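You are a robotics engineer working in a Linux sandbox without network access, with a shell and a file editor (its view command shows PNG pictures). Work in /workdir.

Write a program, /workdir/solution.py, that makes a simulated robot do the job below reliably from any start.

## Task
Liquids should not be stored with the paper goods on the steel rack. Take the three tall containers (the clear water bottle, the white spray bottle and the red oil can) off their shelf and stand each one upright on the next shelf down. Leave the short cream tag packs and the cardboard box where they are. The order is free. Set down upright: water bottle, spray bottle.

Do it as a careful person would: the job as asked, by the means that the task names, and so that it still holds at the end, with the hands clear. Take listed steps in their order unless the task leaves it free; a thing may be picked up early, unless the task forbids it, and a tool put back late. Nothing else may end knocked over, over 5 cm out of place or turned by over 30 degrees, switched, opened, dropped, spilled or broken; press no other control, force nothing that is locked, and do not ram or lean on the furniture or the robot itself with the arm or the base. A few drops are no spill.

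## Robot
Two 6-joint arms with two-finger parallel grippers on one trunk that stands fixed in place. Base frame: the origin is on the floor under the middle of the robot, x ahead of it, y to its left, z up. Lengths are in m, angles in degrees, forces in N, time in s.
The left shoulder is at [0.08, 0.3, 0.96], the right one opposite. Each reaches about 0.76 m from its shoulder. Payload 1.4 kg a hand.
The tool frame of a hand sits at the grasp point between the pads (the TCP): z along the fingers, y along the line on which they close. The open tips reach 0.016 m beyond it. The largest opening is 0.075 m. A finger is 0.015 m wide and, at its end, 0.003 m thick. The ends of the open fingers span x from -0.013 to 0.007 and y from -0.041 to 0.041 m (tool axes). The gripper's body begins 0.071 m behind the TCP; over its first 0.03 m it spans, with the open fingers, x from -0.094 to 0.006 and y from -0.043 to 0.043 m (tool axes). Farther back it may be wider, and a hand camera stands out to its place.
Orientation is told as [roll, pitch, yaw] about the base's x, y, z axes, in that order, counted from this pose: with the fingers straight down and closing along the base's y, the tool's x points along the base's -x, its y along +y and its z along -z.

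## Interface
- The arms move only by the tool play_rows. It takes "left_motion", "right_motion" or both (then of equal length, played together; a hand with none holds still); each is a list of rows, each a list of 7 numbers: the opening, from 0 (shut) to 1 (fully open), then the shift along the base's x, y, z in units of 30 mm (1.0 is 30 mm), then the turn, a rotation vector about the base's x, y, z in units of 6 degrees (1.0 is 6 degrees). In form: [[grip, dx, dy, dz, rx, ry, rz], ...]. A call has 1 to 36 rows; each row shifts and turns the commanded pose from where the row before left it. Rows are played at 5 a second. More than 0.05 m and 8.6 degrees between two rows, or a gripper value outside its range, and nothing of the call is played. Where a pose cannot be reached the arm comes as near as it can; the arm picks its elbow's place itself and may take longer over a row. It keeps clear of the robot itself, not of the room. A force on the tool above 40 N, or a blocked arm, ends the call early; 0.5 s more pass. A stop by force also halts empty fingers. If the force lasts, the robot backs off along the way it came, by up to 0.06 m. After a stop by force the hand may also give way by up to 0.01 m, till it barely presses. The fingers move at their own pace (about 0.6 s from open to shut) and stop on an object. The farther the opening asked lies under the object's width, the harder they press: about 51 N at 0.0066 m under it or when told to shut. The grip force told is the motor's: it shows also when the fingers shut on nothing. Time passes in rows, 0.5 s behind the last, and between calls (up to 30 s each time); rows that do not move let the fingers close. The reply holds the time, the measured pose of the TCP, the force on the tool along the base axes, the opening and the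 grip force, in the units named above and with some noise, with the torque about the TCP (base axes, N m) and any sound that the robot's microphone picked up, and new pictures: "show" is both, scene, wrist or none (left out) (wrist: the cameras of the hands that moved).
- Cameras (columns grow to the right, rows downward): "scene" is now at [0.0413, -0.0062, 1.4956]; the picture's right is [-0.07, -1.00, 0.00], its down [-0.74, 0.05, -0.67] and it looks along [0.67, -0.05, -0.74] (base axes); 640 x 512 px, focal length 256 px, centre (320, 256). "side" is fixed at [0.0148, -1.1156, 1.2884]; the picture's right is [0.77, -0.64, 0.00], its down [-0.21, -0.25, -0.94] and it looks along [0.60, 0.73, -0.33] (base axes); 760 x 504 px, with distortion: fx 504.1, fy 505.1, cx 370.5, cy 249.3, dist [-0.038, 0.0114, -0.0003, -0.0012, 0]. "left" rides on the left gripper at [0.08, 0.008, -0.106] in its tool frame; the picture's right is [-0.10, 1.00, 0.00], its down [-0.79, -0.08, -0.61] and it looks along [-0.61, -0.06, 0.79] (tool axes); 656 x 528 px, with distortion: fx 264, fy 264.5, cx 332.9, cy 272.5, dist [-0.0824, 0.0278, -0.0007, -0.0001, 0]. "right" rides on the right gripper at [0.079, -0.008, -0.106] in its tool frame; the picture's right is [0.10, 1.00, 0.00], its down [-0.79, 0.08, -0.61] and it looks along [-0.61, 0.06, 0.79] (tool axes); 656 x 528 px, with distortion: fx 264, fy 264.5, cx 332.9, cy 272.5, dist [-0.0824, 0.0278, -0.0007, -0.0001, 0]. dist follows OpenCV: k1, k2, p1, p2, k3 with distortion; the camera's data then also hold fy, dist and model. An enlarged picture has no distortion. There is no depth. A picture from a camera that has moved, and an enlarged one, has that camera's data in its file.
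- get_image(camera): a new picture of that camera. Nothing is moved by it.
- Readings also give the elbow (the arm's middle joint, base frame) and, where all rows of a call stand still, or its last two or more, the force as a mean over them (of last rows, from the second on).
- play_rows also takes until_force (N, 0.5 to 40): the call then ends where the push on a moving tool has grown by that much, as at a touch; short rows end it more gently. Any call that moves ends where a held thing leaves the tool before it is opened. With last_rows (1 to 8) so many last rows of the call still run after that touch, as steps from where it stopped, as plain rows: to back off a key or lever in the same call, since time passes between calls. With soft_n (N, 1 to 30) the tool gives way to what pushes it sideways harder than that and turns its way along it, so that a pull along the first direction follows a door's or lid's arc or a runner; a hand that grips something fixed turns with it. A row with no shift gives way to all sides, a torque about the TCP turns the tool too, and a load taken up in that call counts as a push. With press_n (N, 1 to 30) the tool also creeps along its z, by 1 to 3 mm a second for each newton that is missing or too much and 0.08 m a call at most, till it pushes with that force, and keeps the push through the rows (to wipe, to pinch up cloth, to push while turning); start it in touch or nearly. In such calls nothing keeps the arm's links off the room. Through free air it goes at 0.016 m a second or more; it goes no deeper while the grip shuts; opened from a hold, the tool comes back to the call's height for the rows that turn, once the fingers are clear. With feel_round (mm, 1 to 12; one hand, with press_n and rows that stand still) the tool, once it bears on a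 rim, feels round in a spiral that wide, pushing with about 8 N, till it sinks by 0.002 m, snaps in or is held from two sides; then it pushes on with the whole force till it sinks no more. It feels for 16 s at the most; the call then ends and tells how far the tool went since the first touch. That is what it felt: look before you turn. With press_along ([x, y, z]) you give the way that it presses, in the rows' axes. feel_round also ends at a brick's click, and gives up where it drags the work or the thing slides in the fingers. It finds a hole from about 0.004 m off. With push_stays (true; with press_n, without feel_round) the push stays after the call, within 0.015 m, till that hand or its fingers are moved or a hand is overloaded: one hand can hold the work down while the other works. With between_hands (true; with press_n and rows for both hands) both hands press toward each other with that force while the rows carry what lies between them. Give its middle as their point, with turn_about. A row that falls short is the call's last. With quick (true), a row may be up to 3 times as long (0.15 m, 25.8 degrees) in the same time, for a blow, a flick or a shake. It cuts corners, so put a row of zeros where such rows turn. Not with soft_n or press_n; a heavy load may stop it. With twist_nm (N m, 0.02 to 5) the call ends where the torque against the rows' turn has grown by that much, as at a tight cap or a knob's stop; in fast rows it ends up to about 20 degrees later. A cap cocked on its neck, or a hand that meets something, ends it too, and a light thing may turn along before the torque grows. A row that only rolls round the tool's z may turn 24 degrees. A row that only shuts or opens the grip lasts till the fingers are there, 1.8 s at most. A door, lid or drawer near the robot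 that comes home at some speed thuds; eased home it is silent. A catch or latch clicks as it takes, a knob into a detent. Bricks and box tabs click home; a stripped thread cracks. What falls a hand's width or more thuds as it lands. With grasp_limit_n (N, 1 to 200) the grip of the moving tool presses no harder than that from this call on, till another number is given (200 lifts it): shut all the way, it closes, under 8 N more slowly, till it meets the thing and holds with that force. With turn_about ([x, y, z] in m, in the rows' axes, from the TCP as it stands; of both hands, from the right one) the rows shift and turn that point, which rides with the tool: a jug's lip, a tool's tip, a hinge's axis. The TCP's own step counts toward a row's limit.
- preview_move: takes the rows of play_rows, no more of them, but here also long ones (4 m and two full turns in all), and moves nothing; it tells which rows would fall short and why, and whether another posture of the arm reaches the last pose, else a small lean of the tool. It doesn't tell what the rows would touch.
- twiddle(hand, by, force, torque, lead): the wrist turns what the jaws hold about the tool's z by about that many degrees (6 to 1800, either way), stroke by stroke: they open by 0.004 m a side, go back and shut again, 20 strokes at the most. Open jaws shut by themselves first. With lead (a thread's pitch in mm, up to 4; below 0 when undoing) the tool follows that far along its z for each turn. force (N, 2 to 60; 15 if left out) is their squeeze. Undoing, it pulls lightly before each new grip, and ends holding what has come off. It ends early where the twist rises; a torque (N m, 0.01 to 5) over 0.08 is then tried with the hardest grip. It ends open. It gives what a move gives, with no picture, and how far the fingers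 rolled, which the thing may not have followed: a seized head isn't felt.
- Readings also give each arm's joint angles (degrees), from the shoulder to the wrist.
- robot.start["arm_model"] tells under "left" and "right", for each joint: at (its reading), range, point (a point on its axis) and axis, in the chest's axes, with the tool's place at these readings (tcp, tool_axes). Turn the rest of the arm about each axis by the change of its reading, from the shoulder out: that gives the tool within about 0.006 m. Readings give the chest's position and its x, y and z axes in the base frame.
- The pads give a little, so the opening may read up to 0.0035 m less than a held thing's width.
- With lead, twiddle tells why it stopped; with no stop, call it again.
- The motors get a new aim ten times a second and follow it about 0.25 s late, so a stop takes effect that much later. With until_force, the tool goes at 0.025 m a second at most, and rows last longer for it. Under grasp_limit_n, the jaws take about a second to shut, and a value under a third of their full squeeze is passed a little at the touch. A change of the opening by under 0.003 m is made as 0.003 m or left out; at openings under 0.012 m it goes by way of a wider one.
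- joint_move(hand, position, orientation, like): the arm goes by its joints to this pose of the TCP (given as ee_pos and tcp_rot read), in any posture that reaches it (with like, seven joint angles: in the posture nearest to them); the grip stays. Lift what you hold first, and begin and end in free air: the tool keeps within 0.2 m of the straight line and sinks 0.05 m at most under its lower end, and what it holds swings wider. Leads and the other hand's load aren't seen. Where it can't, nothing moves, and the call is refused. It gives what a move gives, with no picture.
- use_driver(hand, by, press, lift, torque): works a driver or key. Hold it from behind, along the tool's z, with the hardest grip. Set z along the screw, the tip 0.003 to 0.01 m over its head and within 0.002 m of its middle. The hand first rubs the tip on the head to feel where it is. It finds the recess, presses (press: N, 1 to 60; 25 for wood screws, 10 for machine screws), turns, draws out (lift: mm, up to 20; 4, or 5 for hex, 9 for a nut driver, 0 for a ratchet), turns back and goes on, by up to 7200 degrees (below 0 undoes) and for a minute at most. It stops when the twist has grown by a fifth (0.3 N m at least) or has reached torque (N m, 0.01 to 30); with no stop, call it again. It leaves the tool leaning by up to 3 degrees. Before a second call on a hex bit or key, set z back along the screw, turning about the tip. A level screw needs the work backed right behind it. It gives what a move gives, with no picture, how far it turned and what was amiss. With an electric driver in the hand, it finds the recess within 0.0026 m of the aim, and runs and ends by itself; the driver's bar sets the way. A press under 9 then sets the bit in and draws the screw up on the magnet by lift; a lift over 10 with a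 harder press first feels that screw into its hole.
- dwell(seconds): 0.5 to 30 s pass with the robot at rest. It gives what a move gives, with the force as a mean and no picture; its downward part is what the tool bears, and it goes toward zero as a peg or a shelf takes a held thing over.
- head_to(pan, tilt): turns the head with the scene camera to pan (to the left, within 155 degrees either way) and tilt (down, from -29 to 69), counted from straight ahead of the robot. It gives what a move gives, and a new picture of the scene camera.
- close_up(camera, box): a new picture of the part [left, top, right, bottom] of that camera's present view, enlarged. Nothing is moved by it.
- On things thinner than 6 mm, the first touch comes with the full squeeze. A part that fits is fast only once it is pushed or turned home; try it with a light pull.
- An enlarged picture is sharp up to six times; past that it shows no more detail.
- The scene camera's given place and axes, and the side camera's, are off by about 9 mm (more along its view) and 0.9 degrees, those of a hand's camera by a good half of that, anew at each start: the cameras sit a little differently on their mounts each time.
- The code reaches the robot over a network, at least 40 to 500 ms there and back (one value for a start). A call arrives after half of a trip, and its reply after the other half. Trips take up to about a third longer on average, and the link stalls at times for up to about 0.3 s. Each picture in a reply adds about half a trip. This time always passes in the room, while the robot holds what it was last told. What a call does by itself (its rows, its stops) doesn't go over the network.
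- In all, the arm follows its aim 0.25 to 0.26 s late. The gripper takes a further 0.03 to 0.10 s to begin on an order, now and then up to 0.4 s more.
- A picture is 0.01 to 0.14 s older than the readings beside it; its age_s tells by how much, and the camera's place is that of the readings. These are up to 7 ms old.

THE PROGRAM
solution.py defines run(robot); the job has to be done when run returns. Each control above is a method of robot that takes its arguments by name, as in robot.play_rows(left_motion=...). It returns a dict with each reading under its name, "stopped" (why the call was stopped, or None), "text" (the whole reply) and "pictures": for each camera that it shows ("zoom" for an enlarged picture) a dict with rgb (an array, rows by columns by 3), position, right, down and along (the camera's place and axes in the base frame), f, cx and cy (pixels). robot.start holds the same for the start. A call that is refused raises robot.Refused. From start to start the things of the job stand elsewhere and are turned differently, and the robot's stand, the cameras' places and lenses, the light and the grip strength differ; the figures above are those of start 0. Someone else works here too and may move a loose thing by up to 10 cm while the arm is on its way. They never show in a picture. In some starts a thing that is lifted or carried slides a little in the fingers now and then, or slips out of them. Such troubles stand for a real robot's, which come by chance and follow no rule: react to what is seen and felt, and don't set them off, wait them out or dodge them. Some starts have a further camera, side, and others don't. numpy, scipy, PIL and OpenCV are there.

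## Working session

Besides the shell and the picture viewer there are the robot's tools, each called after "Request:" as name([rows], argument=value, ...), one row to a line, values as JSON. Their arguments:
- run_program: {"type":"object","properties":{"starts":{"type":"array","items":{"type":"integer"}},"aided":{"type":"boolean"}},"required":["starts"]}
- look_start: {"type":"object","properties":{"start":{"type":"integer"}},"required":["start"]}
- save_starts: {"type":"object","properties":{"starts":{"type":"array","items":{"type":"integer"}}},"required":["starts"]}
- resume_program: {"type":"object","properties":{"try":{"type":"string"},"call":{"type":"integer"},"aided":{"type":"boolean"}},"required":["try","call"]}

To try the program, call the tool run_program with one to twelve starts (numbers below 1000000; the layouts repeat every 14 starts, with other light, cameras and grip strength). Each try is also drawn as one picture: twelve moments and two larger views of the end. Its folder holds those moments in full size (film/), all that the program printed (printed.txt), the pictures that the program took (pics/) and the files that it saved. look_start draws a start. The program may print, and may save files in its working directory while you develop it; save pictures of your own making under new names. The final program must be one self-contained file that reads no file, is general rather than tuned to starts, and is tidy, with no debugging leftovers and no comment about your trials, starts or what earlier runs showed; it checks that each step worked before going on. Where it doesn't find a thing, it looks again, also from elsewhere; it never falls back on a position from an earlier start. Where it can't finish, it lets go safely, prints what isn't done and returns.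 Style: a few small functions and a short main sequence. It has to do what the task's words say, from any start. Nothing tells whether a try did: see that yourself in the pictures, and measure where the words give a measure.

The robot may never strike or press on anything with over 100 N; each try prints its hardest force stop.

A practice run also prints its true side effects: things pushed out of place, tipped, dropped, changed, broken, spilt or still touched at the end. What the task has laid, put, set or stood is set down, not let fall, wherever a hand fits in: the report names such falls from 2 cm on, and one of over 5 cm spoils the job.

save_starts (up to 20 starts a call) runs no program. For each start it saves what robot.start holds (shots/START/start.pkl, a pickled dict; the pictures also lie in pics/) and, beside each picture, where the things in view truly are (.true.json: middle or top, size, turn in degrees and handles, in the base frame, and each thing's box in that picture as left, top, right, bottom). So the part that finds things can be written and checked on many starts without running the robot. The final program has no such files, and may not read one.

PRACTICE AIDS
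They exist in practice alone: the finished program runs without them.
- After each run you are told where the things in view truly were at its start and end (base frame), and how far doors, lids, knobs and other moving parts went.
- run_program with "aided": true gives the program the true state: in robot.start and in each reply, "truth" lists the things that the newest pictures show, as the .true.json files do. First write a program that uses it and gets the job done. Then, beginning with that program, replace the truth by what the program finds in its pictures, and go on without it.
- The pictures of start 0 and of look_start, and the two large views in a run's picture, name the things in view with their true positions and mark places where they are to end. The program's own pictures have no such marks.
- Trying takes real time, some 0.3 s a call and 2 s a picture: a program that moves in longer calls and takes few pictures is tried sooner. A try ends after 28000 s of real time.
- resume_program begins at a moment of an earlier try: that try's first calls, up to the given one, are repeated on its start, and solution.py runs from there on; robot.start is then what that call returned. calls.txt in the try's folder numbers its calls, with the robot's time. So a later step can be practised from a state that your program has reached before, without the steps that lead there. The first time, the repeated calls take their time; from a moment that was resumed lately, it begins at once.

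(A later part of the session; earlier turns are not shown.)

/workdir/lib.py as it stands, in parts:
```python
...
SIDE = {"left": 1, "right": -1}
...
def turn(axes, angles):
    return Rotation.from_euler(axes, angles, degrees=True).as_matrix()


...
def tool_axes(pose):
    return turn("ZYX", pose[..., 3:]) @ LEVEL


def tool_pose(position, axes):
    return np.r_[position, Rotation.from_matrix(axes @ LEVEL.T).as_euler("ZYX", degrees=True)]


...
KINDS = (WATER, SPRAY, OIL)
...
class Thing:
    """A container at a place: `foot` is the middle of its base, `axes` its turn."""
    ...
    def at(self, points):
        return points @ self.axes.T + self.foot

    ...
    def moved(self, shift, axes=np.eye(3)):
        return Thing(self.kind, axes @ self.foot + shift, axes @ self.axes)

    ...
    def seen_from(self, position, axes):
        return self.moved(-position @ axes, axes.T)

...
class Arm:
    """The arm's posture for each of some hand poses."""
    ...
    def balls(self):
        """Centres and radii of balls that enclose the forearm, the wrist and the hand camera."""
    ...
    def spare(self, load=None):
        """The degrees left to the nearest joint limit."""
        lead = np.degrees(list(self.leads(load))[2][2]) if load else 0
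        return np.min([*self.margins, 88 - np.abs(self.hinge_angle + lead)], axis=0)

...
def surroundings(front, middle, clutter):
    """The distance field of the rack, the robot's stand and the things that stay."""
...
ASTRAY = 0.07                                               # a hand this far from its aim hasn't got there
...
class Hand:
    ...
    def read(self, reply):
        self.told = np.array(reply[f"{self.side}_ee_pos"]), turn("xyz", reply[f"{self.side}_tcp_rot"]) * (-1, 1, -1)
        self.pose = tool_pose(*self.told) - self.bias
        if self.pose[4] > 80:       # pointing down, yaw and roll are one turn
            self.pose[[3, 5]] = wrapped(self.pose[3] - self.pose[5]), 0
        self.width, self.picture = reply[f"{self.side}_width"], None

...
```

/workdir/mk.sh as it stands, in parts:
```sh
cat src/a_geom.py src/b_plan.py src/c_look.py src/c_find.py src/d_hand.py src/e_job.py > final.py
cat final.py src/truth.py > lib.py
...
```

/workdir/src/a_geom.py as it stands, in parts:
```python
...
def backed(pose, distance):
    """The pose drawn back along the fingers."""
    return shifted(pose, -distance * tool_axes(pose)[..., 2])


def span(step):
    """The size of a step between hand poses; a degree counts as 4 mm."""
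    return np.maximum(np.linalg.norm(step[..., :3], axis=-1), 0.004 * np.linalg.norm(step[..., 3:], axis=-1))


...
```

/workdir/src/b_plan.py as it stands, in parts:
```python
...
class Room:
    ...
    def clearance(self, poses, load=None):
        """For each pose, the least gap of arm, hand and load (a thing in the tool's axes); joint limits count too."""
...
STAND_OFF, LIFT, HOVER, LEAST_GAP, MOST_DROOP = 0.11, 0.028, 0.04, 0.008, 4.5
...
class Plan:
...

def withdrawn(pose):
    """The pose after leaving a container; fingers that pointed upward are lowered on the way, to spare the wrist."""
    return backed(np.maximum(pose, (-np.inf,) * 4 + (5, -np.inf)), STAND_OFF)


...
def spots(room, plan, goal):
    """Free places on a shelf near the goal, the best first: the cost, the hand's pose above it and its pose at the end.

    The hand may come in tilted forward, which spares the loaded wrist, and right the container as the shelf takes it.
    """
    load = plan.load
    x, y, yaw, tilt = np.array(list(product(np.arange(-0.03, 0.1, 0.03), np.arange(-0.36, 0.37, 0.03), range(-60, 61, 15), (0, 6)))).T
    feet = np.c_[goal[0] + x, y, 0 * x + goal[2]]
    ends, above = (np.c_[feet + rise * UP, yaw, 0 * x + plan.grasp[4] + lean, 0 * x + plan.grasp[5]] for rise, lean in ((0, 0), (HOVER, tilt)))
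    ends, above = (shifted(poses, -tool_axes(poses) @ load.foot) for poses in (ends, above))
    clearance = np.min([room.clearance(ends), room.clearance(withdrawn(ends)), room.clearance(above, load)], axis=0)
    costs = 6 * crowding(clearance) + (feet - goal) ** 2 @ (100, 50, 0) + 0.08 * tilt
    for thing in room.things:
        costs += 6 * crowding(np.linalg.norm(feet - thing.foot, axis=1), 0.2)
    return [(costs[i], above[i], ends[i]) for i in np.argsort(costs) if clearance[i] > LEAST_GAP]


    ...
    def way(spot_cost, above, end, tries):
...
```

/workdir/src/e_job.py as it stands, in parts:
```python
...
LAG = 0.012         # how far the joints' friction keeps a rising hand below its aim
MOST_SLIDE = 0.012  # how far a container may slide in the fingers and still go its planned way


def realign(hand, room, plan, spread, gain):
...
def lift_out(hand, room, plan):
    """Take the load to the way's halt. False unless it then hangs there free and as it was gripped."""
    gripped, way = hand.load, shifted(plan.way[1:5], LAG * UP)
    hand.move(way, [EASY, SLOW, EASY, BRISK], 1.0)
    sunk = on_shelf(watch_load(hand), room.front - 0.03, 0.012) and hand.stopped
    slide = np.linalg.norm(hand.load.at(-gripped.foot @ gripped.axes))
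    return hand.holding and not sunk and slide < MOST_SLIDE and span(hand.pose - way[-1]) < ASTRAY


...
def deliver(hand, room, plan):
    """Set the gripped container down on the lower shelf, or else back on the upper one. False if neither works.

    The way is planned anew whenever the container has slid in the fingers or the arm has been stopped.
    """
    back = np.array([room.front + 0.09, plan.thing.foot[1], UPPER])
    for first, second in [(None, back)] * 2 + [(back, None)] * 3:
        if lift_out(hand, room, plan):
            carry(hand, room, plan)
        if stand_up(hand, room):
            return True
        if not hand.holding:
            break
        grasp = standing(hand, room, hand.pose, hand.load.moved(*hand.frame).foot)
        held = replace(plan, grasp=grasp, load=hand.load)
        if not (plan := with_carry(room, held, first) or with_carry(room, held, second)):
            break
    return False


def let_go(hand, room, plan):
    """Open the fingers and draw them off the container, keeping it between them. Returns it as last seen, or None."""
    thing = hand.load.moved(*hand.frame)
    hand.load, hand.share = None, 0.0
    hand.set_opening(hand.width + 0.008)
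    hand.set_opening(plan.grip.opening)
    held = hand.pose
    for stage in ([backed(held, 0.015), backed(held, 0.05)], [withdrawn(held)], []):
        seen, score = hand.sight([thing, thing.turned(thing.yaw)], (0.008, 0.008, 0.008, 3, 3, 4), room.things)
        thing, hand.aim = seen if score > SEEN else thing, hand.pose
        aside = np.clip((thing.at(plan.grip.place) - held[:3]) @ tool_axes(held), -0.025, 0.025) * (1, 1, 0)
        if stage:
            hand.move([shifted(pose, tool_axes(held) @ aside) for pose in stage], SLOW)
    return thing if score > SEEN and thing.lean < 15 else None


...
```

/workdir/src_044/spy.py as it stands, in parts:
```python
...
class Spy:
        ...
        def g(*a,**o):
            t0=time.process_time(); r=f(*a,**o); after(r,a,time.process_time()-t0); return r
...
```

View /workdir/runs/047_start235/film.png

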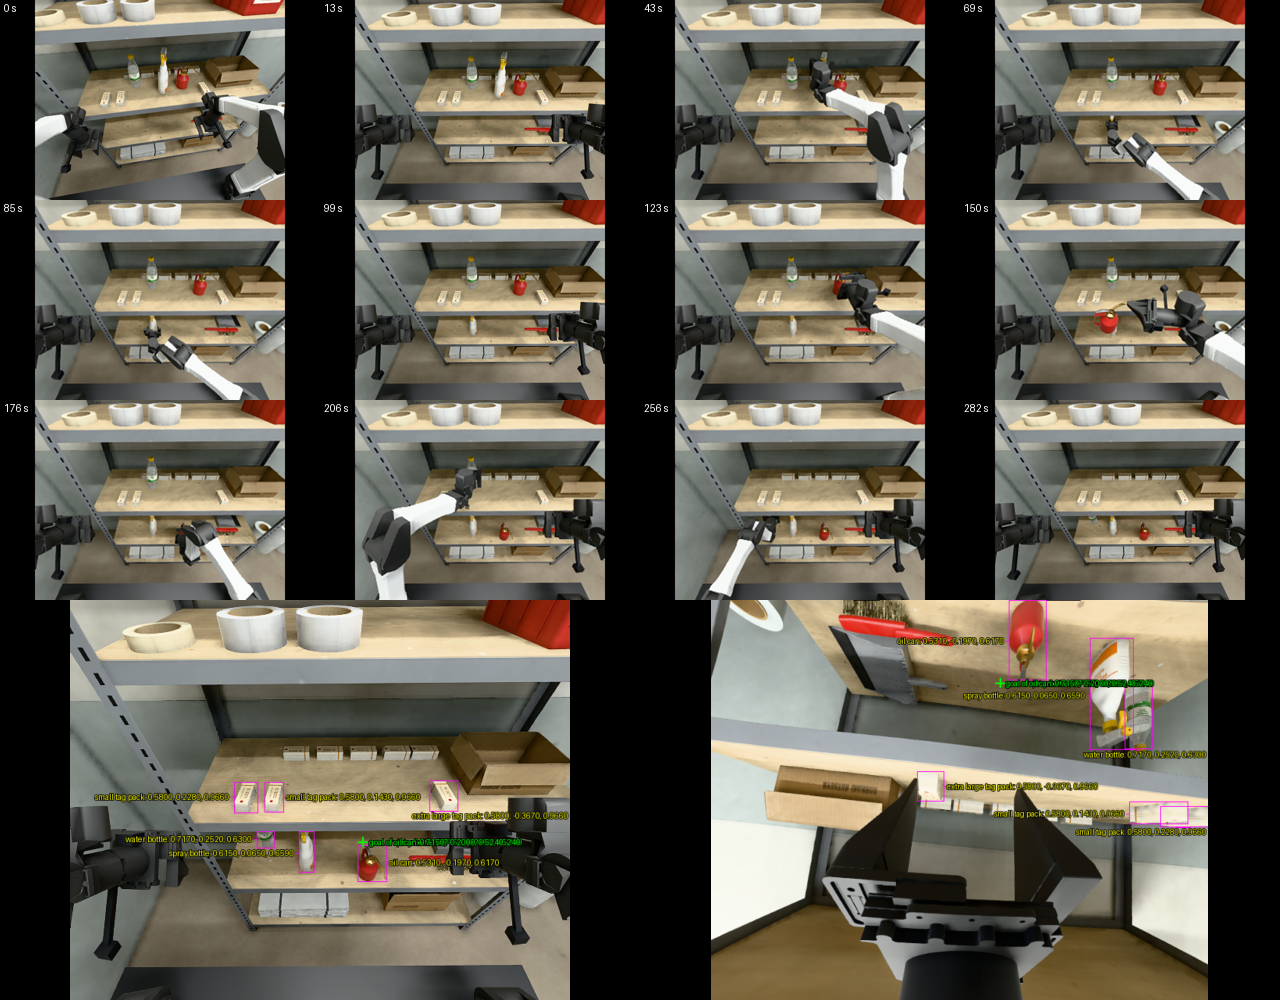

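```bash
cd /workdir; export OMP_NUM_THREADS=1; cat > path1.py <<'E'
# path1.py DIR SIDE CALL: the commanded path of a call, as read and as taken to be true
import pickle,sys,numpy as np
from lib import *
np.set_printoptions(precision=3,suppress=True,linewidth=220)
d,side,n=sys.argv[1],sys.argv[2],int(sys.argv[3])
L=pickle.load(open('runs/%s/log.pkl'%d,'rb')); F=pickle.load(open('runs/%s/fits.pkl'%d,'rb'))
f=[f for f in F if f['n']<n and f['side']==side][-1]; K={k.name:k for k in KINDS}[f['kind']]
load=Thing(K,f['foot'],f['axes']).seen_from(f['pose'][:3],tool_axes(f['pose']))
e=[e for e in L[:n] if side+'_ee_pos' in e][-1]
p=np.array(e[side+'_ee_pos']); A=turn('xyz',e[side+'_tcp_rot'])*(-1,1,-1); FF=surroundings(.495,-.2,np.zeros((0,3)))
for i,row in enumerate(np.array(L[n]['args'][side+'_motion'])):
    p=p+row[1:4]*.03; A=Rotation.from_rotvec(row[4:]*6,degrees=True).as_matrix()@A
    q=tool_pose(p,A); t=q-f['bias']; a=Arm(side,t[None]); c,r=a.balls(); g=FF(c[0])-r; th=load.moved(t[:3],tool_axes(t))
    print(i+1,t,'hinge',a.hinge[0],'gap %.0f ball %d'%(g.min()*1e3,g.argmin()),'spare %.0f'%Arm(side,q[None]).spare()[0],'foot',th.foot,'lean %.0f'%th.lean,'load gap %.0f'%(1e3*FF(th.at(K.points)).min()))
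E
python3 path1.py 047_start235 right 67; python3 - <<'E'
import pickle
L=pickle.load(open('runs/047_start235/log.pkl','rb'))
for n in (60,62,63,65,67,68):
    print(n,[(t['centre'],t['tilt'],t['yaw'],t['foot_top_z']) for t in L[n].get('truth',[]) if t['name']=='oil can'])
print(L[67]['text'][-500:])
E
```

```text
1 [  0.351  -0.043   1.155  79.374  -0.84  -87.992] hinge [ 0.21  -0.23   1.152] gap 169 ball 17 spare 22 foot [0.35  0.072 0.998] lean 16 load gap 113
2 [  0.357  -0.038   1.125  78.634   0.561 -87.946] hinge [ 0.215 -0.225  1.129] gap 179 ball 17 spare 20 foot [0.357 0.074 0.965] lean 15 load gap 106
3 [  0.365  -0.031   1.085  77.625   2.432 -87.852] hinge [ 0.221 -0.217  1.099] gap 144 ball 17 spare 18 foot [0.365 0.076 0.922] lean 13 load gap 91
4 [  0.373  -0.023   1.045  76.599   4.315 -87.726] hinge [ 0.227 -0.209  1.068] gap 107 ball 17 spare 17 foot [0.374 0.078 0.879] lean 11 load gap 84
5 [  0.381  -0.016   1.005  75.564   6.216 -87.573] hinge [ 0.234 -0.201  1.037] gap 75 ball 17 spare 16 foot [0.382 0.08  0.836] lean 9 load gap 77
6 [  0.389  -0.009   0.965  74.524   8.143 -87.401] hinge [ 0.24  -0.193  1.005] gap 47 ball 17 spare 15 foot [0.389 0.082 0.793] lean 8 load gap 85
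7 [  0.396  -0.002   0.925  73.481  10.098 -87.218] hinge [ 0.246 -0.184  0.974] gap 30 ball 17 spare 15 foot [0.396 0.083 0.75 ] lean 6 load gap 89
8 [  0.404   0.005   0.885  72.434  12.08  -87.03 ] hinge [ 0.253 -0.175  0.942] gap 23 ball 17 spare 14 foot [0.403 0.085 0.707] lean 5 load gap 91
9 [  0.411   0.012   0.845  71.386  14.088 -86.842] hinge [ 0.26  -0.166  0.91 ] gap 36 ball 17 spare 14 foot [0.409 0.086 0.665] lean 4 load gap 104
10 [  0.418   0.019   0.805  70.337  16.12  -86.659] hinge [ 0.266 -0.156  0.879] gap 45 ball 5 spare 14 foot [0.415 0.087 0.622] lean 4 load gap 107
11 [  0.426   0.025   0.767  69.005  18.096 -86.477] hinge [ 0.273 -0.147  0.848] gap 51 ball 5 spare 14 foot [0.422 0.087 0.582] lean 5 load gap 66
12 [  0.441   0.004   0.766  61.782  18.488 -86.13 ] hinge [ 0.271 -0.153  0.848] gap 48 ball 4 spare 18 foot [0.443 0.065 0.581] lean 6 load gap 58
13 [  0.455  -0.018   0.765  54.607  18.948 -85.691] hinge [ 0.271 -0.158  0.848] gap 51 ball 5 spare 20 foot [0.463 0.043 0.58 ] lean 6 load gap 49
14 [  0.47   -0.039   0.764  47.473  19.495 -85.183] hinge [ 0.274 -0.162  0.849] gap 51 ball 5 spare 20 foot [0.483 0.02  0.579] lean 7 load gap 49
15 [  0.484  -0.06    0.763  40.373  20.139 -84.634] hinge [ 0.279 -0.164  0.85 ] gap 54 ball 4 spare 21 foot [ 0.502 -0.004  0.577] lean 8 load gap 49
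16 [  0.498  -0.082   0.761  33.294  20.883 -84.071] hinge [ 0.286 -0.165  0.851] gap 61 ball 4 spare 22 foot [ 0.52  -0.028  0.575] lean 9 load gap 42
17 [  0.512  -0.104   0.759  26.225  21.722 -83.523] hinge [ 0.296 -0.166  0.853] gap 72 ball 5 spare 25 foot [ 0.538 -0.053  0.572] lean 10 load gap 42
18 [  0.526  -0.125   0.757  19.154  22.645 -83.013] hinge [ 0.309 -0.166  0.855] gap 72 ball 10 spare 28 foot [ 0.554 -0.078  0.57 ] lean 11 load gap 42
19 [  0.54   -0.147   0.755  12.069  23.637 -82.559] hinge [ 0.324 -0.166  0.857] gap 52 ball 10 spare 33 foot [ 0.571 -0.103  0.567] lean 12 load gap 35
20 [  0.553  -0.169   0.752   4.959  24.681 -82.175] hinge [ 0.342 -0.167  0.86 ] gap 39 ball 10 spare 38 foot [ 0.586 -0.128  0.564] lean 13 load gap 35
21 [  0.567  -0.191   0.75   -2.182  25.759 -81.871] hinge [ 0.362 -0.168  0.863] gap 25 ball 10 spare 44 foot [ 0.601 -0.153  0.562] lean 14 load gap 28
22 [  0.576  -0.205   0.748  -8.204  26.116 -81.6  ] hinge [ 0.378 -0.166  0.864] gap 11 ball 10 spare 48 foot [ 0.612 -0.171  0.56 ] lean 14 load gap 28
23 [  0.577  -0.21    0.747 -12.621  25.447 -81.328] hinge [ 0.385 -0.16   0.862] gap 8 ball 10 spare 51 foot [ 0.619 -0.178  0.559] lean 14 load gap 28
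24 [  0.579  -0.214   0.745 -17.08   24.793 -81.123] hinge [ 0.393 -0.154  0.86 ] gap 11 ball 11 spare 53 foot [ 0.626 -0.185  0.558] lean 13 load gap 28
25 [  0.581  -0.218   0.744 -21.577  24.143 -80.987] hinge [ 0.401 -0.148  0.858] gap 5 ball 11 spare 52 foot [ 0.631 -0.194  0.557] lean 13 load gap 21
26 [  0.582  -0.222   0.742 -26.108  23.483 -80.918] hinge [ 0.411 -0.143  0.857] gap 1 ball 11 spare 48 foot [ 0.637 -0.203  0.556] lean 13 load gap 21
27 [  0.584  -0.227   0.741 -30.669  22.801 -80.914] hinge [ 0.422 -0.137  0.856] gap 5 ball 11 spare 44 foot [ 0.642 -0.213  0.555] lean 12 load gap 21
28 [  0.586  -0.231   0.74  -35.253  22.083 -80.972] hinge [ 0.434 -0.132  0.855] gap 12 ball 11 spare 40 foot [ 0.646 -0.223  0.555] lean 12 load gap 21
29 [  0.587  -0.235   0.739 -39.852  21.314 -81.084] hinge [ 0.448 -0.127  0.855] gap 12 ball 11 spare 36 foot [ 0.65  -0.234  0.554] lean 11 load gap 21
30 [  0.589  -0.24    0.738 -44.459  20.48  -81.245] hinge [ 0.462 -0.122  0.855] gap 19 ball 11 spare 28 foot [ 0.653 -0.246  0.554] lean 11 load gap 21
31 [  0.59   -0.241   0.728 -46.017  20.182 -81.314] hinge [ 0.468 -0.12   0.846] gap 23 ball 4 spare 24 foot [ 0.654 -0.249  0.544] lean 11 load gap 14
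32 [  0.59   -0.241   0.714 -46.02   20.185 -81.32 ] hinge [ 0.468 -0.12   0.832] gap 29 ball 4 spare 22 foot [ 0.654 -0.249  0.53 ] lean 11 load gap 0
33 [  0.59   -0.241   0.7   -46.022  20.186 -81.325] hinge [ 0.468 -0.12   0.817] gap 31 ball 4 spare 19 foot [ 0.654 -0.249  0.516] lean 11 load gap 0
34 [  0.584  -0.237   0.684 -45.936  19.342 -81.896] hinge [ 0.461 -0.116  0.798] gap 47 ball 3 spare 18 foot [ 0.649 -0.248  0.5  ] lean 10 load gap 0
35 [  0.573  -0.229   0.67  -45.625  17.733 -82.968] hinge [ 0.448 -0.11   0.778] gap 67 ball 3 spare 19 foot [ 0.639 -0.246  0.487] lean 8 load gap 0
36 [  0.569  -0.227   0.665 -45.475  17.161 -83.341] hinge [ 0.443 -0.108  0.772] gap 70 ball 3 spare 20 foot [ 0.636 -0.245  0.483] lean 8 load gap 0
60 [([0.625, -0.253, 1.041], 0, 13.0, [0.948, 1.134])]
62 [([0.64, -0.252, 1.041], 9, 20.0, [0.933, 1.149])]
63 [([0.64, -0.252, 1.041], 9, 20.0, [0.933, 1.149])]
65 [([0.362, 0.018, 1.08], 12, 98.0, [0.969, 1.191])]
67 [([0.565, -0.197, 0.638], 19, 11.0, [0.518, 0.758])]
68 [([0.565, -0.197, 0.638], 19, 11.0, [0.518, 0.758])]
82
right_gripper_force: 58.2
right_joint angles: [23.4, 59.2, 0.0, 108.8, -36.6, 115.2, -73.8]
right_elbow: [0.286, -0.2019, 1.0951]
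right joints allow a turn about the tool's z of: [190.0, -40.0]
the right forearm leant on something, up to 11 N
chest position: [-0.0001, -0.0001, 0.9598]
chest axes: [[1.0, 0.0, -0.0001], [0.0, 1.0, 0.0], [0.0001, 0.0, 1.0]]
head pan, tilt: [-0.1, 46.0]
stops so far: 1
stopped in row 24 (right hand): the arm was blocked; the commanded pose is now the measured one
```

```bash
cd /workdir; export OMP_NUM_THREADS=1; cat > sub.py <<'E'
def sub(f,*pairs):
    s=open(f).read()
    for a,b in pairs:
        assert s.count(a)==1,(f,a,s.count(a))
        s=s.replace(a,b)
    open(f,'w').write(s)
E
python3 - <<'E'
from sub import sub
sub('src/b_plan.py',
 ("(feet - goal) ** 2 @ (100, 50, 0)","100 * np.sum((feet - goal) ** 2, 1)"),
 ("def withdrawn(pose):","def withdrawn(pose, distance=STAND_OFF):"),
 ("(5, -np.inf)), STAND_OFF)","(5, -np.inf)), distance)"))
sub('src/e_job.py',
 ("MOST_SLIDE = 0.012  # how far a container may slide in the fingers and still go its planned way\n",
  "MOST_SLIDE = 0.012  # how far a container may slide in the fingers and still go its planned way\nMOST_SWING = 6      # and how far it may swing in them\n"),
 ("""    return hand.holding and not sunk and slide < MOST_SLIDE and span(hand.pose - way[-1]) < ASTRAY
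""","""    swing = hand.load.seen_from(gripped.foot, gripped.axes).lean
    return hand.holding and not sunk and slide < MOST_SLIDE and swing < MOST_SWING and span(hand.pose - way[-1]) < ASTRAY
"""),
 ("""    for stage in ([backed(held, 0.015), backed(held, 0.05)], [withdrawn(held)], []):
""","""    away = withdrawn(held, STAND_OFF if room.clearance(withdrawn(held)[None])[0] > 0 else 0.07)
    for stage in ([backed(held, 0.015), backed(held, 0.05)], [away], []):
"""),
 ("has slid in the fingers or the arm","has slid or swung in the fingers or the arm"))
E
sh mk.sh; (timeout 570 python3 t2.py 2 0 1 2 3 4 5 6 7 8 9 10 11 12 13 > o1.txt &  timeout 570 python3 t2.py 3 0 1 2 3 4 5 6 7 8 9 10 11 12 13 > o2.txt; wait); cat o1.txt o2.txt | sed -E 's/ h[0-9/-]+ *//g' | cut -c1-230
```

```text
 0 pitch  1 -5 Wl0 o0 1.7 g28 s9 0.62 0.30| Sl4 o-180 3.3 g28 s9 0.59 0.03| Ol1 o0 3.6 g20 s10 0.66 -0.1520s
 1 pitch  7  0 Wl0 o0 1.1 g28 s10 0.62 0.30| Ol1 o-0 2.1 g28 s16 0.59 -0.18| Sl5 o163 6.3 g28 s9 0.62 0.0317s
 2 pitch  8  3 Wl0 o-0 1.1 g28 s13 0.62 0.30| Sl1 o-79 1.4 g28 s10 0.62 0.06| Or0 o0 1.9 g28 s13 0.62 -0.1817s
 3 pitch  0 -5 Wl0 o0 1.2 g28 s21 0.62 0.27| Ol1 o-0 2.1 g28 s12 0.62 -0.12| Sl1 o-79 5.9 g19 s10 0.66 0.0922s
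 4 pitch  2  1 Wl0 o0 1.5 g28 s10 0.62 0.30| Sl2 o79 2.9 g28 s8 0.59 0.00| Or1 o-0 2.8 g28 s9 0.69 -0.1821s
 5 pitch -1  2 Or0 o0 2.1 g26 s10 0.59 -0.21| Sr0 o0 3.7 g28 s10 0.59 -0.03| Wl0 o0 1.8 g28 s10 0.62 0.3018s
 6 pitch  2 -7 Ol1 o-0 2.2 g27 s11 0.66 -0.15| Sr2 o79 3.4 g25 s8 0.59 0.09| Wl0 o0 1.7 g28 s12 0.69 0.3317s
 7 pitch  2  4 Wl0 o-0 1.4 g28 s9 0.62 0.30| Ol1 o-0 2.2 g27 s9 0.66 -0.18| Sl0 o0 4.1 g23 s9 0.59 0.0619s
 8 pitch -2 -7 Wl0 o-0 1.4 g28 s9 0.62 0.30| Ol1 o0 4.8 g28 s9 0.66 -0.21| Sr1 o-79 4.9 g19 s9 0.62 0.1219s
 9 pitch -3 -3 Wl0 o-0 1.7 g28 s10 0.62 0.30| Or0 o0 1.9 g28 s10 0.62 -0.21| Sr4 o-180 3.5 g28 s8 0.59 0.0918s
10 pitch -3  4 Or0 o0 2.2 g26 s10 0.59 -0.18| Wl0 o0 1.9 g28 s10 0.62 0.27| Sl4 o-180 6.2 g19 s8 0.66 0.0918s
11 pitch -6  3 Or1 o0 1.4 g28 s9 0.62 -0.21| Sr4 o-180 3.2 g28 s9 0.59 0.06| Wl1 o-0 2.9 g28 s8 0.59 0.3015s
12 pitch -2  2 Wl0 o0 1.5 g28 s11 0.59 0.30| Or0 o-0 2.2 g26 s10 0.59 -0.18| Sr4 o-180 2.7 g28 s9 0.59 0.0318s
13 pitch -1  7 Or0 o-0 1.6 g28 s9 0.62 -0.18| Sr2 o93 3.3 g28 s9 0.59 0.06| Wl0 o0 2.1 g28 s9 0.59 0.3015s
 0 pitch -2 -2 Wl0 o0 1.8 g28 s9 0.62 0.30| Or1 o-0 3.9 g28 s9 0.69 -0.12| Sr4 o-180 3.2 g28 s9 0.59 0.0323s
 1 pitch -0 -5 Wl0 o0 1.8 g28 s9 0.59 0.27| Ol1 o-0 4.8 g28 s10 0.66 -0.12| Sl4 o172 8.9 g19 s8 0.69 0.1517s
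 2 pitch  2  1 Wl0 o-0 1.6 g28 s10 0.62 0.30| Or0 o0 1.7 g28 s11 0.59 -0.18| Sl1 o-79 3.4 g28 s9 0.59 0.0022s
 3 pitch -1 -4 Wl0 o0 1.1 g28 s15 0.62 0.27| Sl1 o-79 3.8 g28 s9 0.59 -0.03| Or1 o-0 7.9 g14 s8 0.71 -0.1818s
 4 pitch -4  1 Wl0 o0 1.7 g28 s11 0.59 0.27| Sr2 o84 2.7 g28 s9 0.59 0.06| Or1 o-0 2.0 g28 s10 0.69 -0.1521s
 5 pitch  4  0 Sl0 o0 2.0 g28 s10 0.59 0.00| Wl0 o0 1.6 g28 s9 0.62 0.33| Or0 o0 3.1 g19 s16 0.62 -0.1820s
 6 pitch -5  0 Sl0 o0 5.4 g19 s9 0.66 0.00| Wl0 o0 2.0 g28 s9 0.59 0.27| Or1 o-0 3.5 g28 s10 0.59 -0.1818s
 7 pitch -2  6 Wl0 o-0 1.5 g28 s10 0.59 0.30| Ol1 o-0 4.9 g28 s10 0.69 -0.12| Sr2 o65 3.3 g28 s7 0.59 0.0920s
 8 pitch  5  1 Wl0 o-0 1.3 g28 s10 0.62 0.30| Or1 o-0 1.4 g28 s10 0.66 -0.21| Sr1 o-79 2.7 g28 s10 0.59 0.0319s
 9 pitch -5 -3 Wl0 o-0 1.5 g28 s11 0.62 0.30| Or0 o0 1.4 g28 s13 0.62 -0.21| Sr4 o-180 4.1 g28 s9 0.59 0.0319s
10 pitch  2  4 Wl0 o0 1.6 g28 s20 0.62 0.24| Or0 o0 2.1 g26 s10 0.59 -0.18| Sl4 o-180 4.7 g28 s8 0.59 -0.0315s
11 pitch  1 -3 Or1 o0 2.1 g28 s9 0.69 -0.24| Wl1 o-0 5.0 g27 s7 0.62 0.24| Sr4 o-180 3.8 g28 s10 0.59 0.0619s
12 pitch  2  8 Wl0 o0 1.1 g28 s18 0.66 0.30| Or0 o-0 1.8 g26 s21 0.59 -0.18| Sl4 o-180 2.3 g28 s10 0.62 0.0618s
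13 pitch -1 -6 Or0 o-0 1.8 g28 s9 0.59 -0.15| Sr2 o93 3.2 g28 s9 0.59 0.09| Wl0 o0 1.8 g28 s10 0.59 0.3015s
```

Request:
run_program(starts=[235,236,237,238,239,240,241,242,243,244,245,246], aided=true)

```text
start 235: the program ran to its end; ended at 273 s after 123 calls; force stops 0; side effects: none; picture: runs/048_start235/film.png
truly, at the start (base frame, m): water bottle middle [0.707, 0.054, 1.054], turned -80.0 degrees; fourth rack shelf top [0.715, -0.2, 0.524], turned -90.0 degrees; spray bottle middle [0.64, -0.118, 1.083], turned -16.0 degrees; oil can middle [0.625, -0.253, 1.041], turned 13.0 degrees; small tag pack middle [0.58, 0.228, 0.966], turned -4.0 degrees; extra large tag pack middle [0.58, -0.367, 0.966], turned 3.0 degrees; small tag pack middle [0.58, 0.143, 0.966], turned -3.0 degrees
truly, at the end (base frame, m): water bottle middle [0.627, 0.267, 0.63], turned -34.0 degrees; fourth rack shelf top [0.715, -0.2, 0.524], turned -90.0 degrees; spray bottle middle [0.617, 0.001, 0.659], turned -12.0 degrees; oil can middle [0.718, -0.205, 0.617], turned 51.0 degrees; extra large tag pack middle [0.58, -0.367, 0.966], turned 3.0 degrees; small tag pack middle [0.58, 0.228, 0.966], turned -4.0 degrees; small tag pack middle [0.58, 0.143, 0.966], turned -3.0 degrees; lid middle [0.627, 0.267, 0.734], turned -34.0 degrees; masking tape middle [0.576, 0.292, 1.384], turned -76.0 degrees
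truly, parts that move: spray bottle trigger turns from 0 (shut) to 20 (open) degrees: -0 at the start, -0 to -0 on the way, -0 at the end; cardboard box left flap turns from -90 (shut) to 60 (open) degrees: 7 at the start, 7 to 7 on the way, 7 at the end
water bottle: stands on the lower shelf
spray bottle: stands on the lower shelf
oil can: stands on the lower shelf

start 236: the program ran to its end; ended at 243 s after 125 calls; force stops 0; side effects: none; picture: runs/048_start236/film.png
truly, at the start (base frame, m): water bottle middle [0.548, 0.212, 1.054], turned 163.0 degrees; fourth rack shelf top [0.715, -0.1, 0.524], turned -90.0 degrees; spray bottle middle [0.577, 0.041, 1.083], turned 10.0 degrees; oil can middle [0.603, -0.083, 1.041], turned -158.0 degrees; small tag pack middle [0.624, 0.315, 0.966], turned -3.0 degrees; small tag pack middle [0.624, 0.4, 0.966], turned -4.0 degrees; extra large tag pack middle [0.624, -0.195, 0.966], turned 3.0 degrees; lid middle [0.548, 0.212, 1.158], turned 163.0 degrees; packing carton middle [0.677, -0.482, 1.008], turned -90.0 degrees; hand brush middle [0.59, -0.4, 0.563], turned -90.0 degrees
truly, at the end (base frame, m): water bottle middle [0.621, 0.261, 0.63], turned 134.0 degrees; fourth rack shelf top [0.715, -0.1, 0.524], turned -90.0 degrees; spray bottle middle [0.613, 0.121, 0.659], turned 15.0 degrees; oil can middle [0.623, -0.157, 0.617], turned 166.0 degrees; small tag pack middle [0.624, 0.315, 0.966], turned -3.0 degrees; small tag pack middle [0.624, 0.4, 0.966], turned -4.0 degrees; extra large tag pack middle [0.624, -0.195, 0.966], turned 3.0 degrees; packing carton middle [0.677, -0.482, 1.008], turned -90.0 degrees; lid middle [0.621, 0.261, 0.734], turned 134.0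 degrees; spray bottle trigger middle [0.578, 0.111, 0.749], turned to -0.0 degrees (shut 0.0, open 20.0)
truly, parts that move: spray bottle trigger turns from 0 (shut) to 20 (open) degrees: -0 at the start, -0 to -0 on the way, -0 at the end; cardboard box left flap turns from -90 (shut) to 60 (open) degrees: 7 at the start, 7 to 7 on the way, 7 at the end
water bottle: stands on the lower shelf
spray bottle: stands on the lower shelf
oil can: stands on the lower shelf

start 237: the program ran to its end; ended at 224 s after 122 calls; force stops 0; side effects: none; picture: runs/048_start237/film.png
truly, at the start (base frame, m): water bottle middle [0.694, 0.124, 1.054], turned 90.0 degrees; fourth rack shelf top [0.715, -0.15, 0.524], turned -90.0 degrees; spray bottle middle [0.595, 0.061, 1.083], turned 77.0 degrees; oil can middle [0.712, -0.122, 1.041], turned -154.0 degrees; small tag pack middle [0.63, 0.265, 0.966], turned -3.0 degrees; small tag pack middle [0.63, 0.35, 0.966], turned -4.0 degrees; extra large tag pack middle [0.63, -0.245, 0.966], turned 3.0 degrees
truly, at the end (base frame, m): water bottle middle [0.623, 0.293, 0.63], turned 135.0 degrees; fourth rack shelf top [0.715, -0.15, 0.524], turned -90.0 degrees; spray bottle middle [0.634, 0.079, 0.659], turned 35.0 degrees; oil can middle [0.612, -0.158, 0.617], turned -134.0 degrees; small tag pack middle [0.63, 0.35, 0.966], turned -4.0 degrees; small tag pack middle [0.63, 0.265, 0.966], turned -3.0 degrees; extra large tag pack middle [0.63, -0.245, 0.966], turned 3.0 degrees; lid middle [0.623, 0.293, 0.734], turned 135.0 degrees; packing carton middle [0.677, -0.532, 1.008], turned -90.0 degrees; masking tape middle [0.576, 0.342, 1.384], turned -76.0 degrees
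truly, parts that move: spray bottle trigger turns from 0 (shut) to 20 (open) degrees: -0 at the start, -0 to -0 on the way, -0 at the end; cardboard box left flap turns from -90 (shut) to 60 (open) degrees: 7 at the start, 7 to 7 on the way, 7 at the end
water bottle: stands on the lower shelf
spray bottle: stands on the lower shelf
oil can: stands on the lower shelf

start 238: the program ran to its end; ended at 287 s after 126 calls; force stops 0; side effects: none; picture: runs/048_start238/film.png
truly, at the start (base frame, m): water bottle middle [0.72, 0.18, 1.054], turned 107.0 degrees; fourth rack shelf top [0.715, -0.15, 0.524], turned -90.0 degrees; spray bottle middle [0.652, 0.025, 1.083], turned 9.0 degrees; oil can middle [0.626, -0.12, 1.041], turned 0.0 degrees; small tag pack middle [0.626, 0.265, 0.966], turned -3.0 degrees; small tag pack middle [0.626, 0.35, 0.966], turned -4.0 degrees; extra large tag pack middle [0.626, -0.245, 0.966], turned 3.0 degrees
truly, at the end (base frame, m): water bottle middle [0.588, 0.333, 0.63], turned 146.0 degrees; fourth rack shelf top [0.715, -0.15, 0.524], turned -90.0 degrees; spray bottle middle [0.616, 0.129, 0.659], turned 15.0 degrees; oil can middle [0.591, -0.111, 0.617], turned 61.0 degrees; extra large tag pack middle [0.626, -0.245, 0.966], turned 3.0 degrees; small tag pack middle [0.626, 0.35, 0.966], turned -4.0 degrees; small tag pack middle [0.626, 0.265, 0.966], turned -3.0 degrees; lid middle [0.588, 0.333, 0.734], turned 146.0 degrees; packing carton middle [0.677, -0.532, 1.008], turned -90.0 degrees
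truly, parts that move: spray bottle trigger turns from 0 (shut) to 20 (open) degrees: -0 at the start, -0 to -0 on the way, -0 at the end
water bottle: stands on the lower shelf
spray bottle: stands on the lower shelf
oil can: stands on the lower shelf

start 239: the program ran to its end; ended at 240 s after 128 calls; force stops 0; side effects: none; picture: runs/048_start239/film.png
truly, at the start (base frame, m): water bottle middle [0.567, 0.147, 1.054], turned 124.0 degrees; fourth rack shelf top [0.715, -0.15, 0.524], turned -90.0 degrees; spray bottle middle [0.709, 0.107, 1.083], turned 29.0 degrees; oil can middle [0.592, -0.082, 1.041], turned -77.0 degrees; small tag pack middle [0.697, 0.265, 0.966], turned -3.0 degrees; extra large tag pack middle [0.697, -0.245, 0.966], turned 3.0 degrees; small tag pack middle [0.697, 0.35, 0.966], turned -4.0 degrees; lid middle [0.567, 0.147, 1.158], turned 124.0 degrees
truly, at the end (base frame, m): water bottle middle [0.628, 0.297, 0.63], turned 145.0 degrees; fourth rack shelf top [0.715, -0.15, 0.524], turned -90.0 degrees; spray bottle middle [0.665, 0.003, 0.659], turned -49.0 degrees; oil can middle [0.627, -0.156, 0.617], turned -84.0 degrees; extra large tag pack middle [0.697, -0.245, 0.966], turned 3.0 degrees; small tag pack middle [0.697, 0.35, 0.966], turned -4.0 degrees; small tag pack middle [0.697, 0.265, 0.966], turned -3.0 degrees; packing carton middle [0.677, -0.532, 1.008], turned -90.0 degrees; lid middle [0.628, 0.297, 0.734], turned 145.0 degrees
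truly, parts that move: spray bottle trigger turns from 0 (shut) to 20 (open) degrees: -0 at the start, -0 to -0 on the way, -0 at the end
water bottle: stands on the lower shelf
spray bottle: stands on the lower shelf
oil can: stands on the lower shelf

start 240: the program ran to its end; ended at 254 s after 134 calls; force stops 0; side effects: none; picture: runs/048_start240/film.png
truly, at the start (base frame, m): water bottle middle [0.632, 0.206, 1.054], turned -140.0 degrees; fourth rack shelf top [0.715, -0.15, 0.524], turned -90.0 degrees; spray bottle middle [0.589, 0.057, 1.083], turned -128.0 degrees; oil can middle [0.657, -0.07, 1.041], turned -178.0 degrees; small tag pack middle [0.58, 0.317, 0.966], turned -3.0 degrees; small tag pack middle [0.58, 0.402, 0.966], turned -4.0 degrees; extra large tag pack middle [0.58, -0.193, 0.966], turned 3.0 degrees; lid middle [0.632, 0.206, 1.158], turned -140.0 degrees
truly, at the end (base frame, m): water bottle middle [0.631, 0.286, 0.63], turned -93.0 degrees; fourth rack shelf top [0.715, -0.15, 0.524], turned -90.0 degrees; spray bottle middle [0.655, -0.006, 0.659], turned -55.0 degrees; oil can middle [0.638, -0.158, 0.617], turned -134.0 degrees; small tag pack middle [0.58, 0.317, 0.966], turned -3.0 degrees; small tag pack middle [0.58, 0.402, 0.966], turned -4.0 degrees; extra large tag pack middle [0.58, -0.193, 0.966], turned 3.0 degrees; packing carton middle [0.677, -0.532, 1.008], turned -90.0 degrees; masking tape middle [0.576, 0.342, 1.384], turned -76.0 degrees; lid middle [0.631, 0.286, 0.734], turned -93.0 degrees
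truly, parts that move: spray bottle trigger turns from 0 (shut) to 20 (open) degrees: -0 at the start, -0 to -0 on the way, -0 at the end; cardboard box left flap turns from -90 (shut) to 60 (open) degrees: 7 at the start, 7 to 7 on the way, 7 at the end
water bottle: stands on the lower shelf
spray bottle: stands on the lower shelf
oil can: stands on the lower shelf

start 241: the program ran to its end; ended at 273 s after 123 calls; force stops 0; side effects: none; picture: runs/048_start241/film.png
truly, at the start (base frame, m): water bottle middle [0.593, 0.158, 1.054], turned 135.0 degrees; fourth rack shelf top [0.715, -0.1, 0.524], turned -90.0 degrees; spray bottle middle [0.7, 0.035, 1.083], turned -104.0 degrees; oil can middle [0.633, -0.131, 1.041], turned -11.0 degrees; small tag pack middle [0.58, 0.333, 0.966], turned -4.0 degrees; small tag pack middle [0.58, 0.248, 0.966], turned -3.0 degrees; extra large tag pack middle [0.58, -0.262, 0.966], turned 3.0 degrees; lid middle [0.593, 0.158, 1.158], turned 135.0 degrees; packing carton middle [0.677, -0.482, 1.008], turned -90.0 degrees; hand brush middle [0.59, -0.4, 0.563], turned -90.0 degrees
truly, at the end (base frame, m): water bottle middle [0.618, 0.254, 0.63], turned 107.0 degrees; fourth rack shelf top [0.715, -0.1, 0.524], turned -90.0 degrees; spray bottle middle [0.634, 0.0, 0.659], turned -88.0 degrees; oil can middle [0.668, -0.13, 0.617], turned -7.0 degrees; extra large tag pack middle [0.58, -0.262, 0.966], turned 3.0 degrees; small tag pack middle [0.58, 0.333, 0.966], turned -4.0 degrees; small tag pack middle [0.58, 0.248, 0.966], turned -3.0 degrees; packing carton middle [0.677, -0.482, 1.008], turned -90.0 degrees; lid middle [0.618, 0.254, 0.734], turned 107.0 degrees
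truly, parts that move: spray bottle trigger turns from 0 (shut) to 20 (open) degrees: -0 at the start, -0 to -0 on the way, -0 at the end; cardboard box left flap turns from -90 (shut) to 60 (open) degrees: 7 at the start, 7 to 7 on the way, 7 at the end
water bottle: stands on the lower shelf
spray bottle: stands on the lower shelf
oil can: stands on the lower shelf

start 242: the program ran to its end; ended at 235 s after 122 calls; force stops 0; side effects: none; picture: runs/048_start242/film.png
truly, at the start (base frame, m): water bottle middle [0.572, 0.178, 1.054], turned 129.0 degrees; fourth rack shelf top [0.715, -0.15, 0.524], turned -90.0 degrees; spray bottle middle [0.635, 0.018, 1.083], turned 88.0 degrees; oil can middle [0.584, -0.12, 1.041], turned -2.0 degrees; small tag pack middle [0.617, 0.265, 0.966], turned -3.0 degrees; small tag pack middle [0.617, 0.35, 0.966], turned -4.0 degrees; extra large tag pack middle [0.617, -0.245, 0.966], turned 3.0 degrees; lid middle [0.572, 0.178, 1.158], turned 129.0 degrees
truly, at the end (base frame, m): water bottle middle [0.624, 0.293, 0.63], turned 155.0 degrees; fourth rack shelf top [0.715, -0.15, 0.524], turned -90.0 degrees; spray bottle middle [0.616, -0.024, 0.659], turned 114.0 degrees; oil can middle [0.619, -0.162, 0.617], turned -29.0 degrees; small tag pack middle [0.617, 0.35, 0.966], turned -4.0 degrees; small tag pack middle [0.617, 0.265, 0.966], turned -3.0 degrees; extra large tag pack middle [0.617, -0.245, 0.966], turned 3.0 degrees; lid middle [0.624, 0.293, 0.734], turned 155.0 degrees; packing carton middle [0.677, -0.532, 1.008], turned -90.0 degrees; masking tape middle [0.576, 0.342, 1.384], turned -76.0 degrees
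truly, parts that move: spray bottle trigger turns from 0 (shut) to 20 (open) degrees: -0 at the start, -0 to -0 on the way, -0 at the end
water bottle: stands on the lower shelf
spray bottle: stands on the lower shelf
oil can: stands on the lower shelf

start 243: the program ran to its end; ended at 182 s after 98 calls; force stops 0; side effects: water bottle is still touched; water bottle/cap is still touched; picture: runs/048_start243/film.png
truly, at the start (base frame, m): water bottle middle [0.669, 0.084, 1.054], turned 123.0 degrees; fourth rack shelf top [0.715, -0.15, 0.524], turned -90.0 degrees; spray bottle middle [0.602, -0.02, 1.083], turned 164.0 degrees; oil can middle [0.584, -0.129, 1.041], turned -179.0 degrees; small tag pack middle [0.58, 0.308, 0.966], turned -4.0 degrees; extra large tag pack middle [0.58, -0.287, 0.966], turned 3.0 degrees; small tag pack middle [0.58, 0.223, 0.966], turned -3.0 degrees
truly, at the end (base frame, m): water bottle middle [0.41, -0.083, 1.036], turned 32.0 degrees; fourth rack shelf top [0.715, -0.15, 0.524], turned -90.0 degrees; spray bottle middle [0.625, 0.034, 0.659], turned 178.0 degrees; oil can middle [0.642, -0.211, 0.617], turned 165.0 degrees; lid middle [0.413, -0.064, 1.137], turned 32.0 degrees; extra large tag pack middle [0.58, -0.287, 0.966], turned 3.0 degrees; duct tape middle [0.576, 0.036, 1.396], turned -77.0 degrees; small tag pack middle [0.58, 0.223, 0.966], turned -3.0 degrees; large tag pack middle [0.8, -0.072, 0.966], turned -90.0 degrees; large tag pack middle [0.8, -0.192, 0.966], turned -90.0 degrees; duct tape middle [0.575, 0.171, 1.396], turned -84.0 degrees; packing carton middle [0.677, -0.532, 1.008], turned -90.0 degrees; medium tag pack middle [0.8, 0.048, 0.966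], turned -90.0 degrees
truly, parts that move: spray bottle trigger turns from 0 (shut) to 20 (open) degrees: -0 at the start, -0 to -0 on the way, -0 at the end; cardboard box left flap turns from -90 (shut) to 60 (open) degrees: 7 at the start, 7 to 7 on the way, 7 at the end
water bottle: NOT DONE, is not seen standing on the lower shelf
spray bottle: stands on the lower shelf
oil can: stands on the lower shelf

start 244: the program ran to its end; ended at 336 s after 173 calls; force stops 0; side effects: none; picture: runs/048_start244/film.png
truly, at the start (base frame, m): water bottle middle [0.694, 0.177, 1.054], turned 109.0 degrees; fourth rack shelf top [0.715, -0.15, 0.524], turned -90.0 degrees; spray bottle middle [0.567, 0.109, 1.083], turned 148.0 degrees; oil can middle [0.605, -0.053, 1.041], turned -17.0 degrees; small tag pack middle [0.58, 0.345, 0.966], turned -3.0 degrees; small tag pack middle [0.58, 0.43, 0.966], turned -4.0 degrees; extra large tag pack middle [0.58, -0.165, 0.966], turned 3.0 degrees
truly, at the end (base frame, m): water bottle middle [0.626, 0.287, 0.63], turned 164.0 degrees; fourth rack shelf top [0.715, -0.15, 0.524], turned -90.0 degrees; spray bottle middle [0.604, 0.028, 0.659], turned -161.0 degrees; oil can middle [0.579, -0.231, 0.617], turned 27.0 degrees; small tag pack middle [0.58, 0.345, 0.966], turned -3.0 degrees; small tag pack middle [0.58, 0.43, 0.966], turned -4.0 degrees; extra large tag pack middle [0.58, -0.165, 0.966], turned 3.0 degrees; packing carton middle [0.677, -0.532, 1.008], turned -90.0 degrees; lid middle [0.626, 0.287, 0.734], turned 164.0 degrees; masking tape middle [0.576, 0.342, 1.384], turned -76.0 degrees
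truly, parts that move: spray bottle trigger turns from 0 (shut) to 20 (open) degrees: -0 at the start, -0 to -0 on the way, -0 at the end; cardboard box left flap turns from -90 (shut) to 60 (open) degrees: 7 at the start, 7 to 7 on the way, 7 at the end
water bottle: stands on the lower shelf
spray bottle: stands on the lower shelf
oil can: stands on the lower shelf

start 245: the program ran to its end; ended at 281 s after 147 calls; force stops 0; side effects: none; picture: runs/048_start245/film.png
truly, at the start (base frame, m): water bottle middle [0.527, 0.14, 1.054], turned -137.0 degrees; fourth rack shelf top [0.715, -0.15, 0.524], turned -90.0 degrees; spray bottle middle [0.642, 0.13, 1.083], turned 173.0 degrees; oil can middle [0.593, -0.049, 1.041], turned 3.0 degrees; small tag pack middle [0.58, 0.329, 0.966], turned -3.0 degrees; small tag pack middle [0.58, 0.414, 0.966], turned -4.0 degrees; extra large tag pack middle [0.58, -0.181, 0.966], turned 3.0 degrees; lid middle [0.527, 0.14, 1.158], turned -137.0 degrees
truly, at the end (base frame, m): water bottle middle [0.626, 0.284, 0.63], turned -105.0 degrees; fourth rack shelf top [0.715, -0.15, 0.524], turned -90.0 degrees; spray bottle middle [0.653, 0.034, 0.659], turned -165.0 degrees; oil can middle [0.654, -0.156, 0.617], turned -61.0 degrees; small tag pack middle [0.58, 0.329, 0.966], turned -3.0 degrees; small tag pack middle [0.58, 0.414, 0.966], turned -4.0 degrees; extra large tag pack middle [0.58, -0.181, 0.966], turned 3.0 degrees; packing carton middle [0.677, -0.532, 1.008], turned -90.0 degrees; lid middle [0.626, 0.284, 0.734], turned -105.0 degrees
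truly, parts that move: spray bottle trigger turns from 0 (shut) to 20 (open) degrees: -0 at the start, -0 to -0 on the way, -0 at the end
water bottle: stands on the lower shelf
spray bottle: stands on the lower shelf
oil can: stands on the lower shelf

start 246: the program ran to its end; ended at 292 s after 125 calls; force stops 0; side effects: none; picture: runs/048_start246/film.png
truly, at the start (base frame, m): water bottle middle [0.563, 0.094, 1.054], turned -144.0 degrees; fourth rack shelf top [0.715, -0.2, 0.524], turned -90.0 degrees; spray bottle middle [0.677, -0.036, 1.083], turned -64.0 degrees; oil can middle [0.579, -0.179, 1.041], turned 7.0 degrees; extra large tag pack middle [0.58, -0.328, 0.966], turned 3.0 degrees; small tag pack middle [0.58, 0.267, 0.966], turned -4.0 degrees; small tag pack middle [0.58, 0.182, 0.966], turned -3.0 degrees; lid middle [0.563, 0.094, 1.158], turned -144.0 degrees
truly, at the end (base frame, m): water bottle middle [0.624, 0.3, 0.63], turned -100.0 degrees; fourth rack shelf top [0.715, -0.2, 0.524], turned -90.0 degrees; spray bottle middle [0.622, 0.034, 0.659], turned -110.0 degrees; oil can middle [0.672, -0.144, 0.617], turned 45.0 degrees; extra large tag pack middle [0.58, -0.328, 0.966], turned 3.0 degrees; small tag pack middle [0.58, 0.267, 0.966], turned -4.0 degrees; small tag pack middle [0.58, 0.182, 0.966], turned -3.0 degrees; lid middle [0.624, 0.3, 0.734], turned -100.0 degrees; masking tape middle [0.576, 0.292, 1.384], turned -76.0 degrees
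truly, parts that move: spray bottle trigger turns from 0 (shut) to 20 (open) degrees: -0 at the start, -0 to -0 on the way, -0 at the end
water bottle: stands on the lower shelf
spray bottle: stands on the lower shelf
oil can: stands on the lower shelf
```

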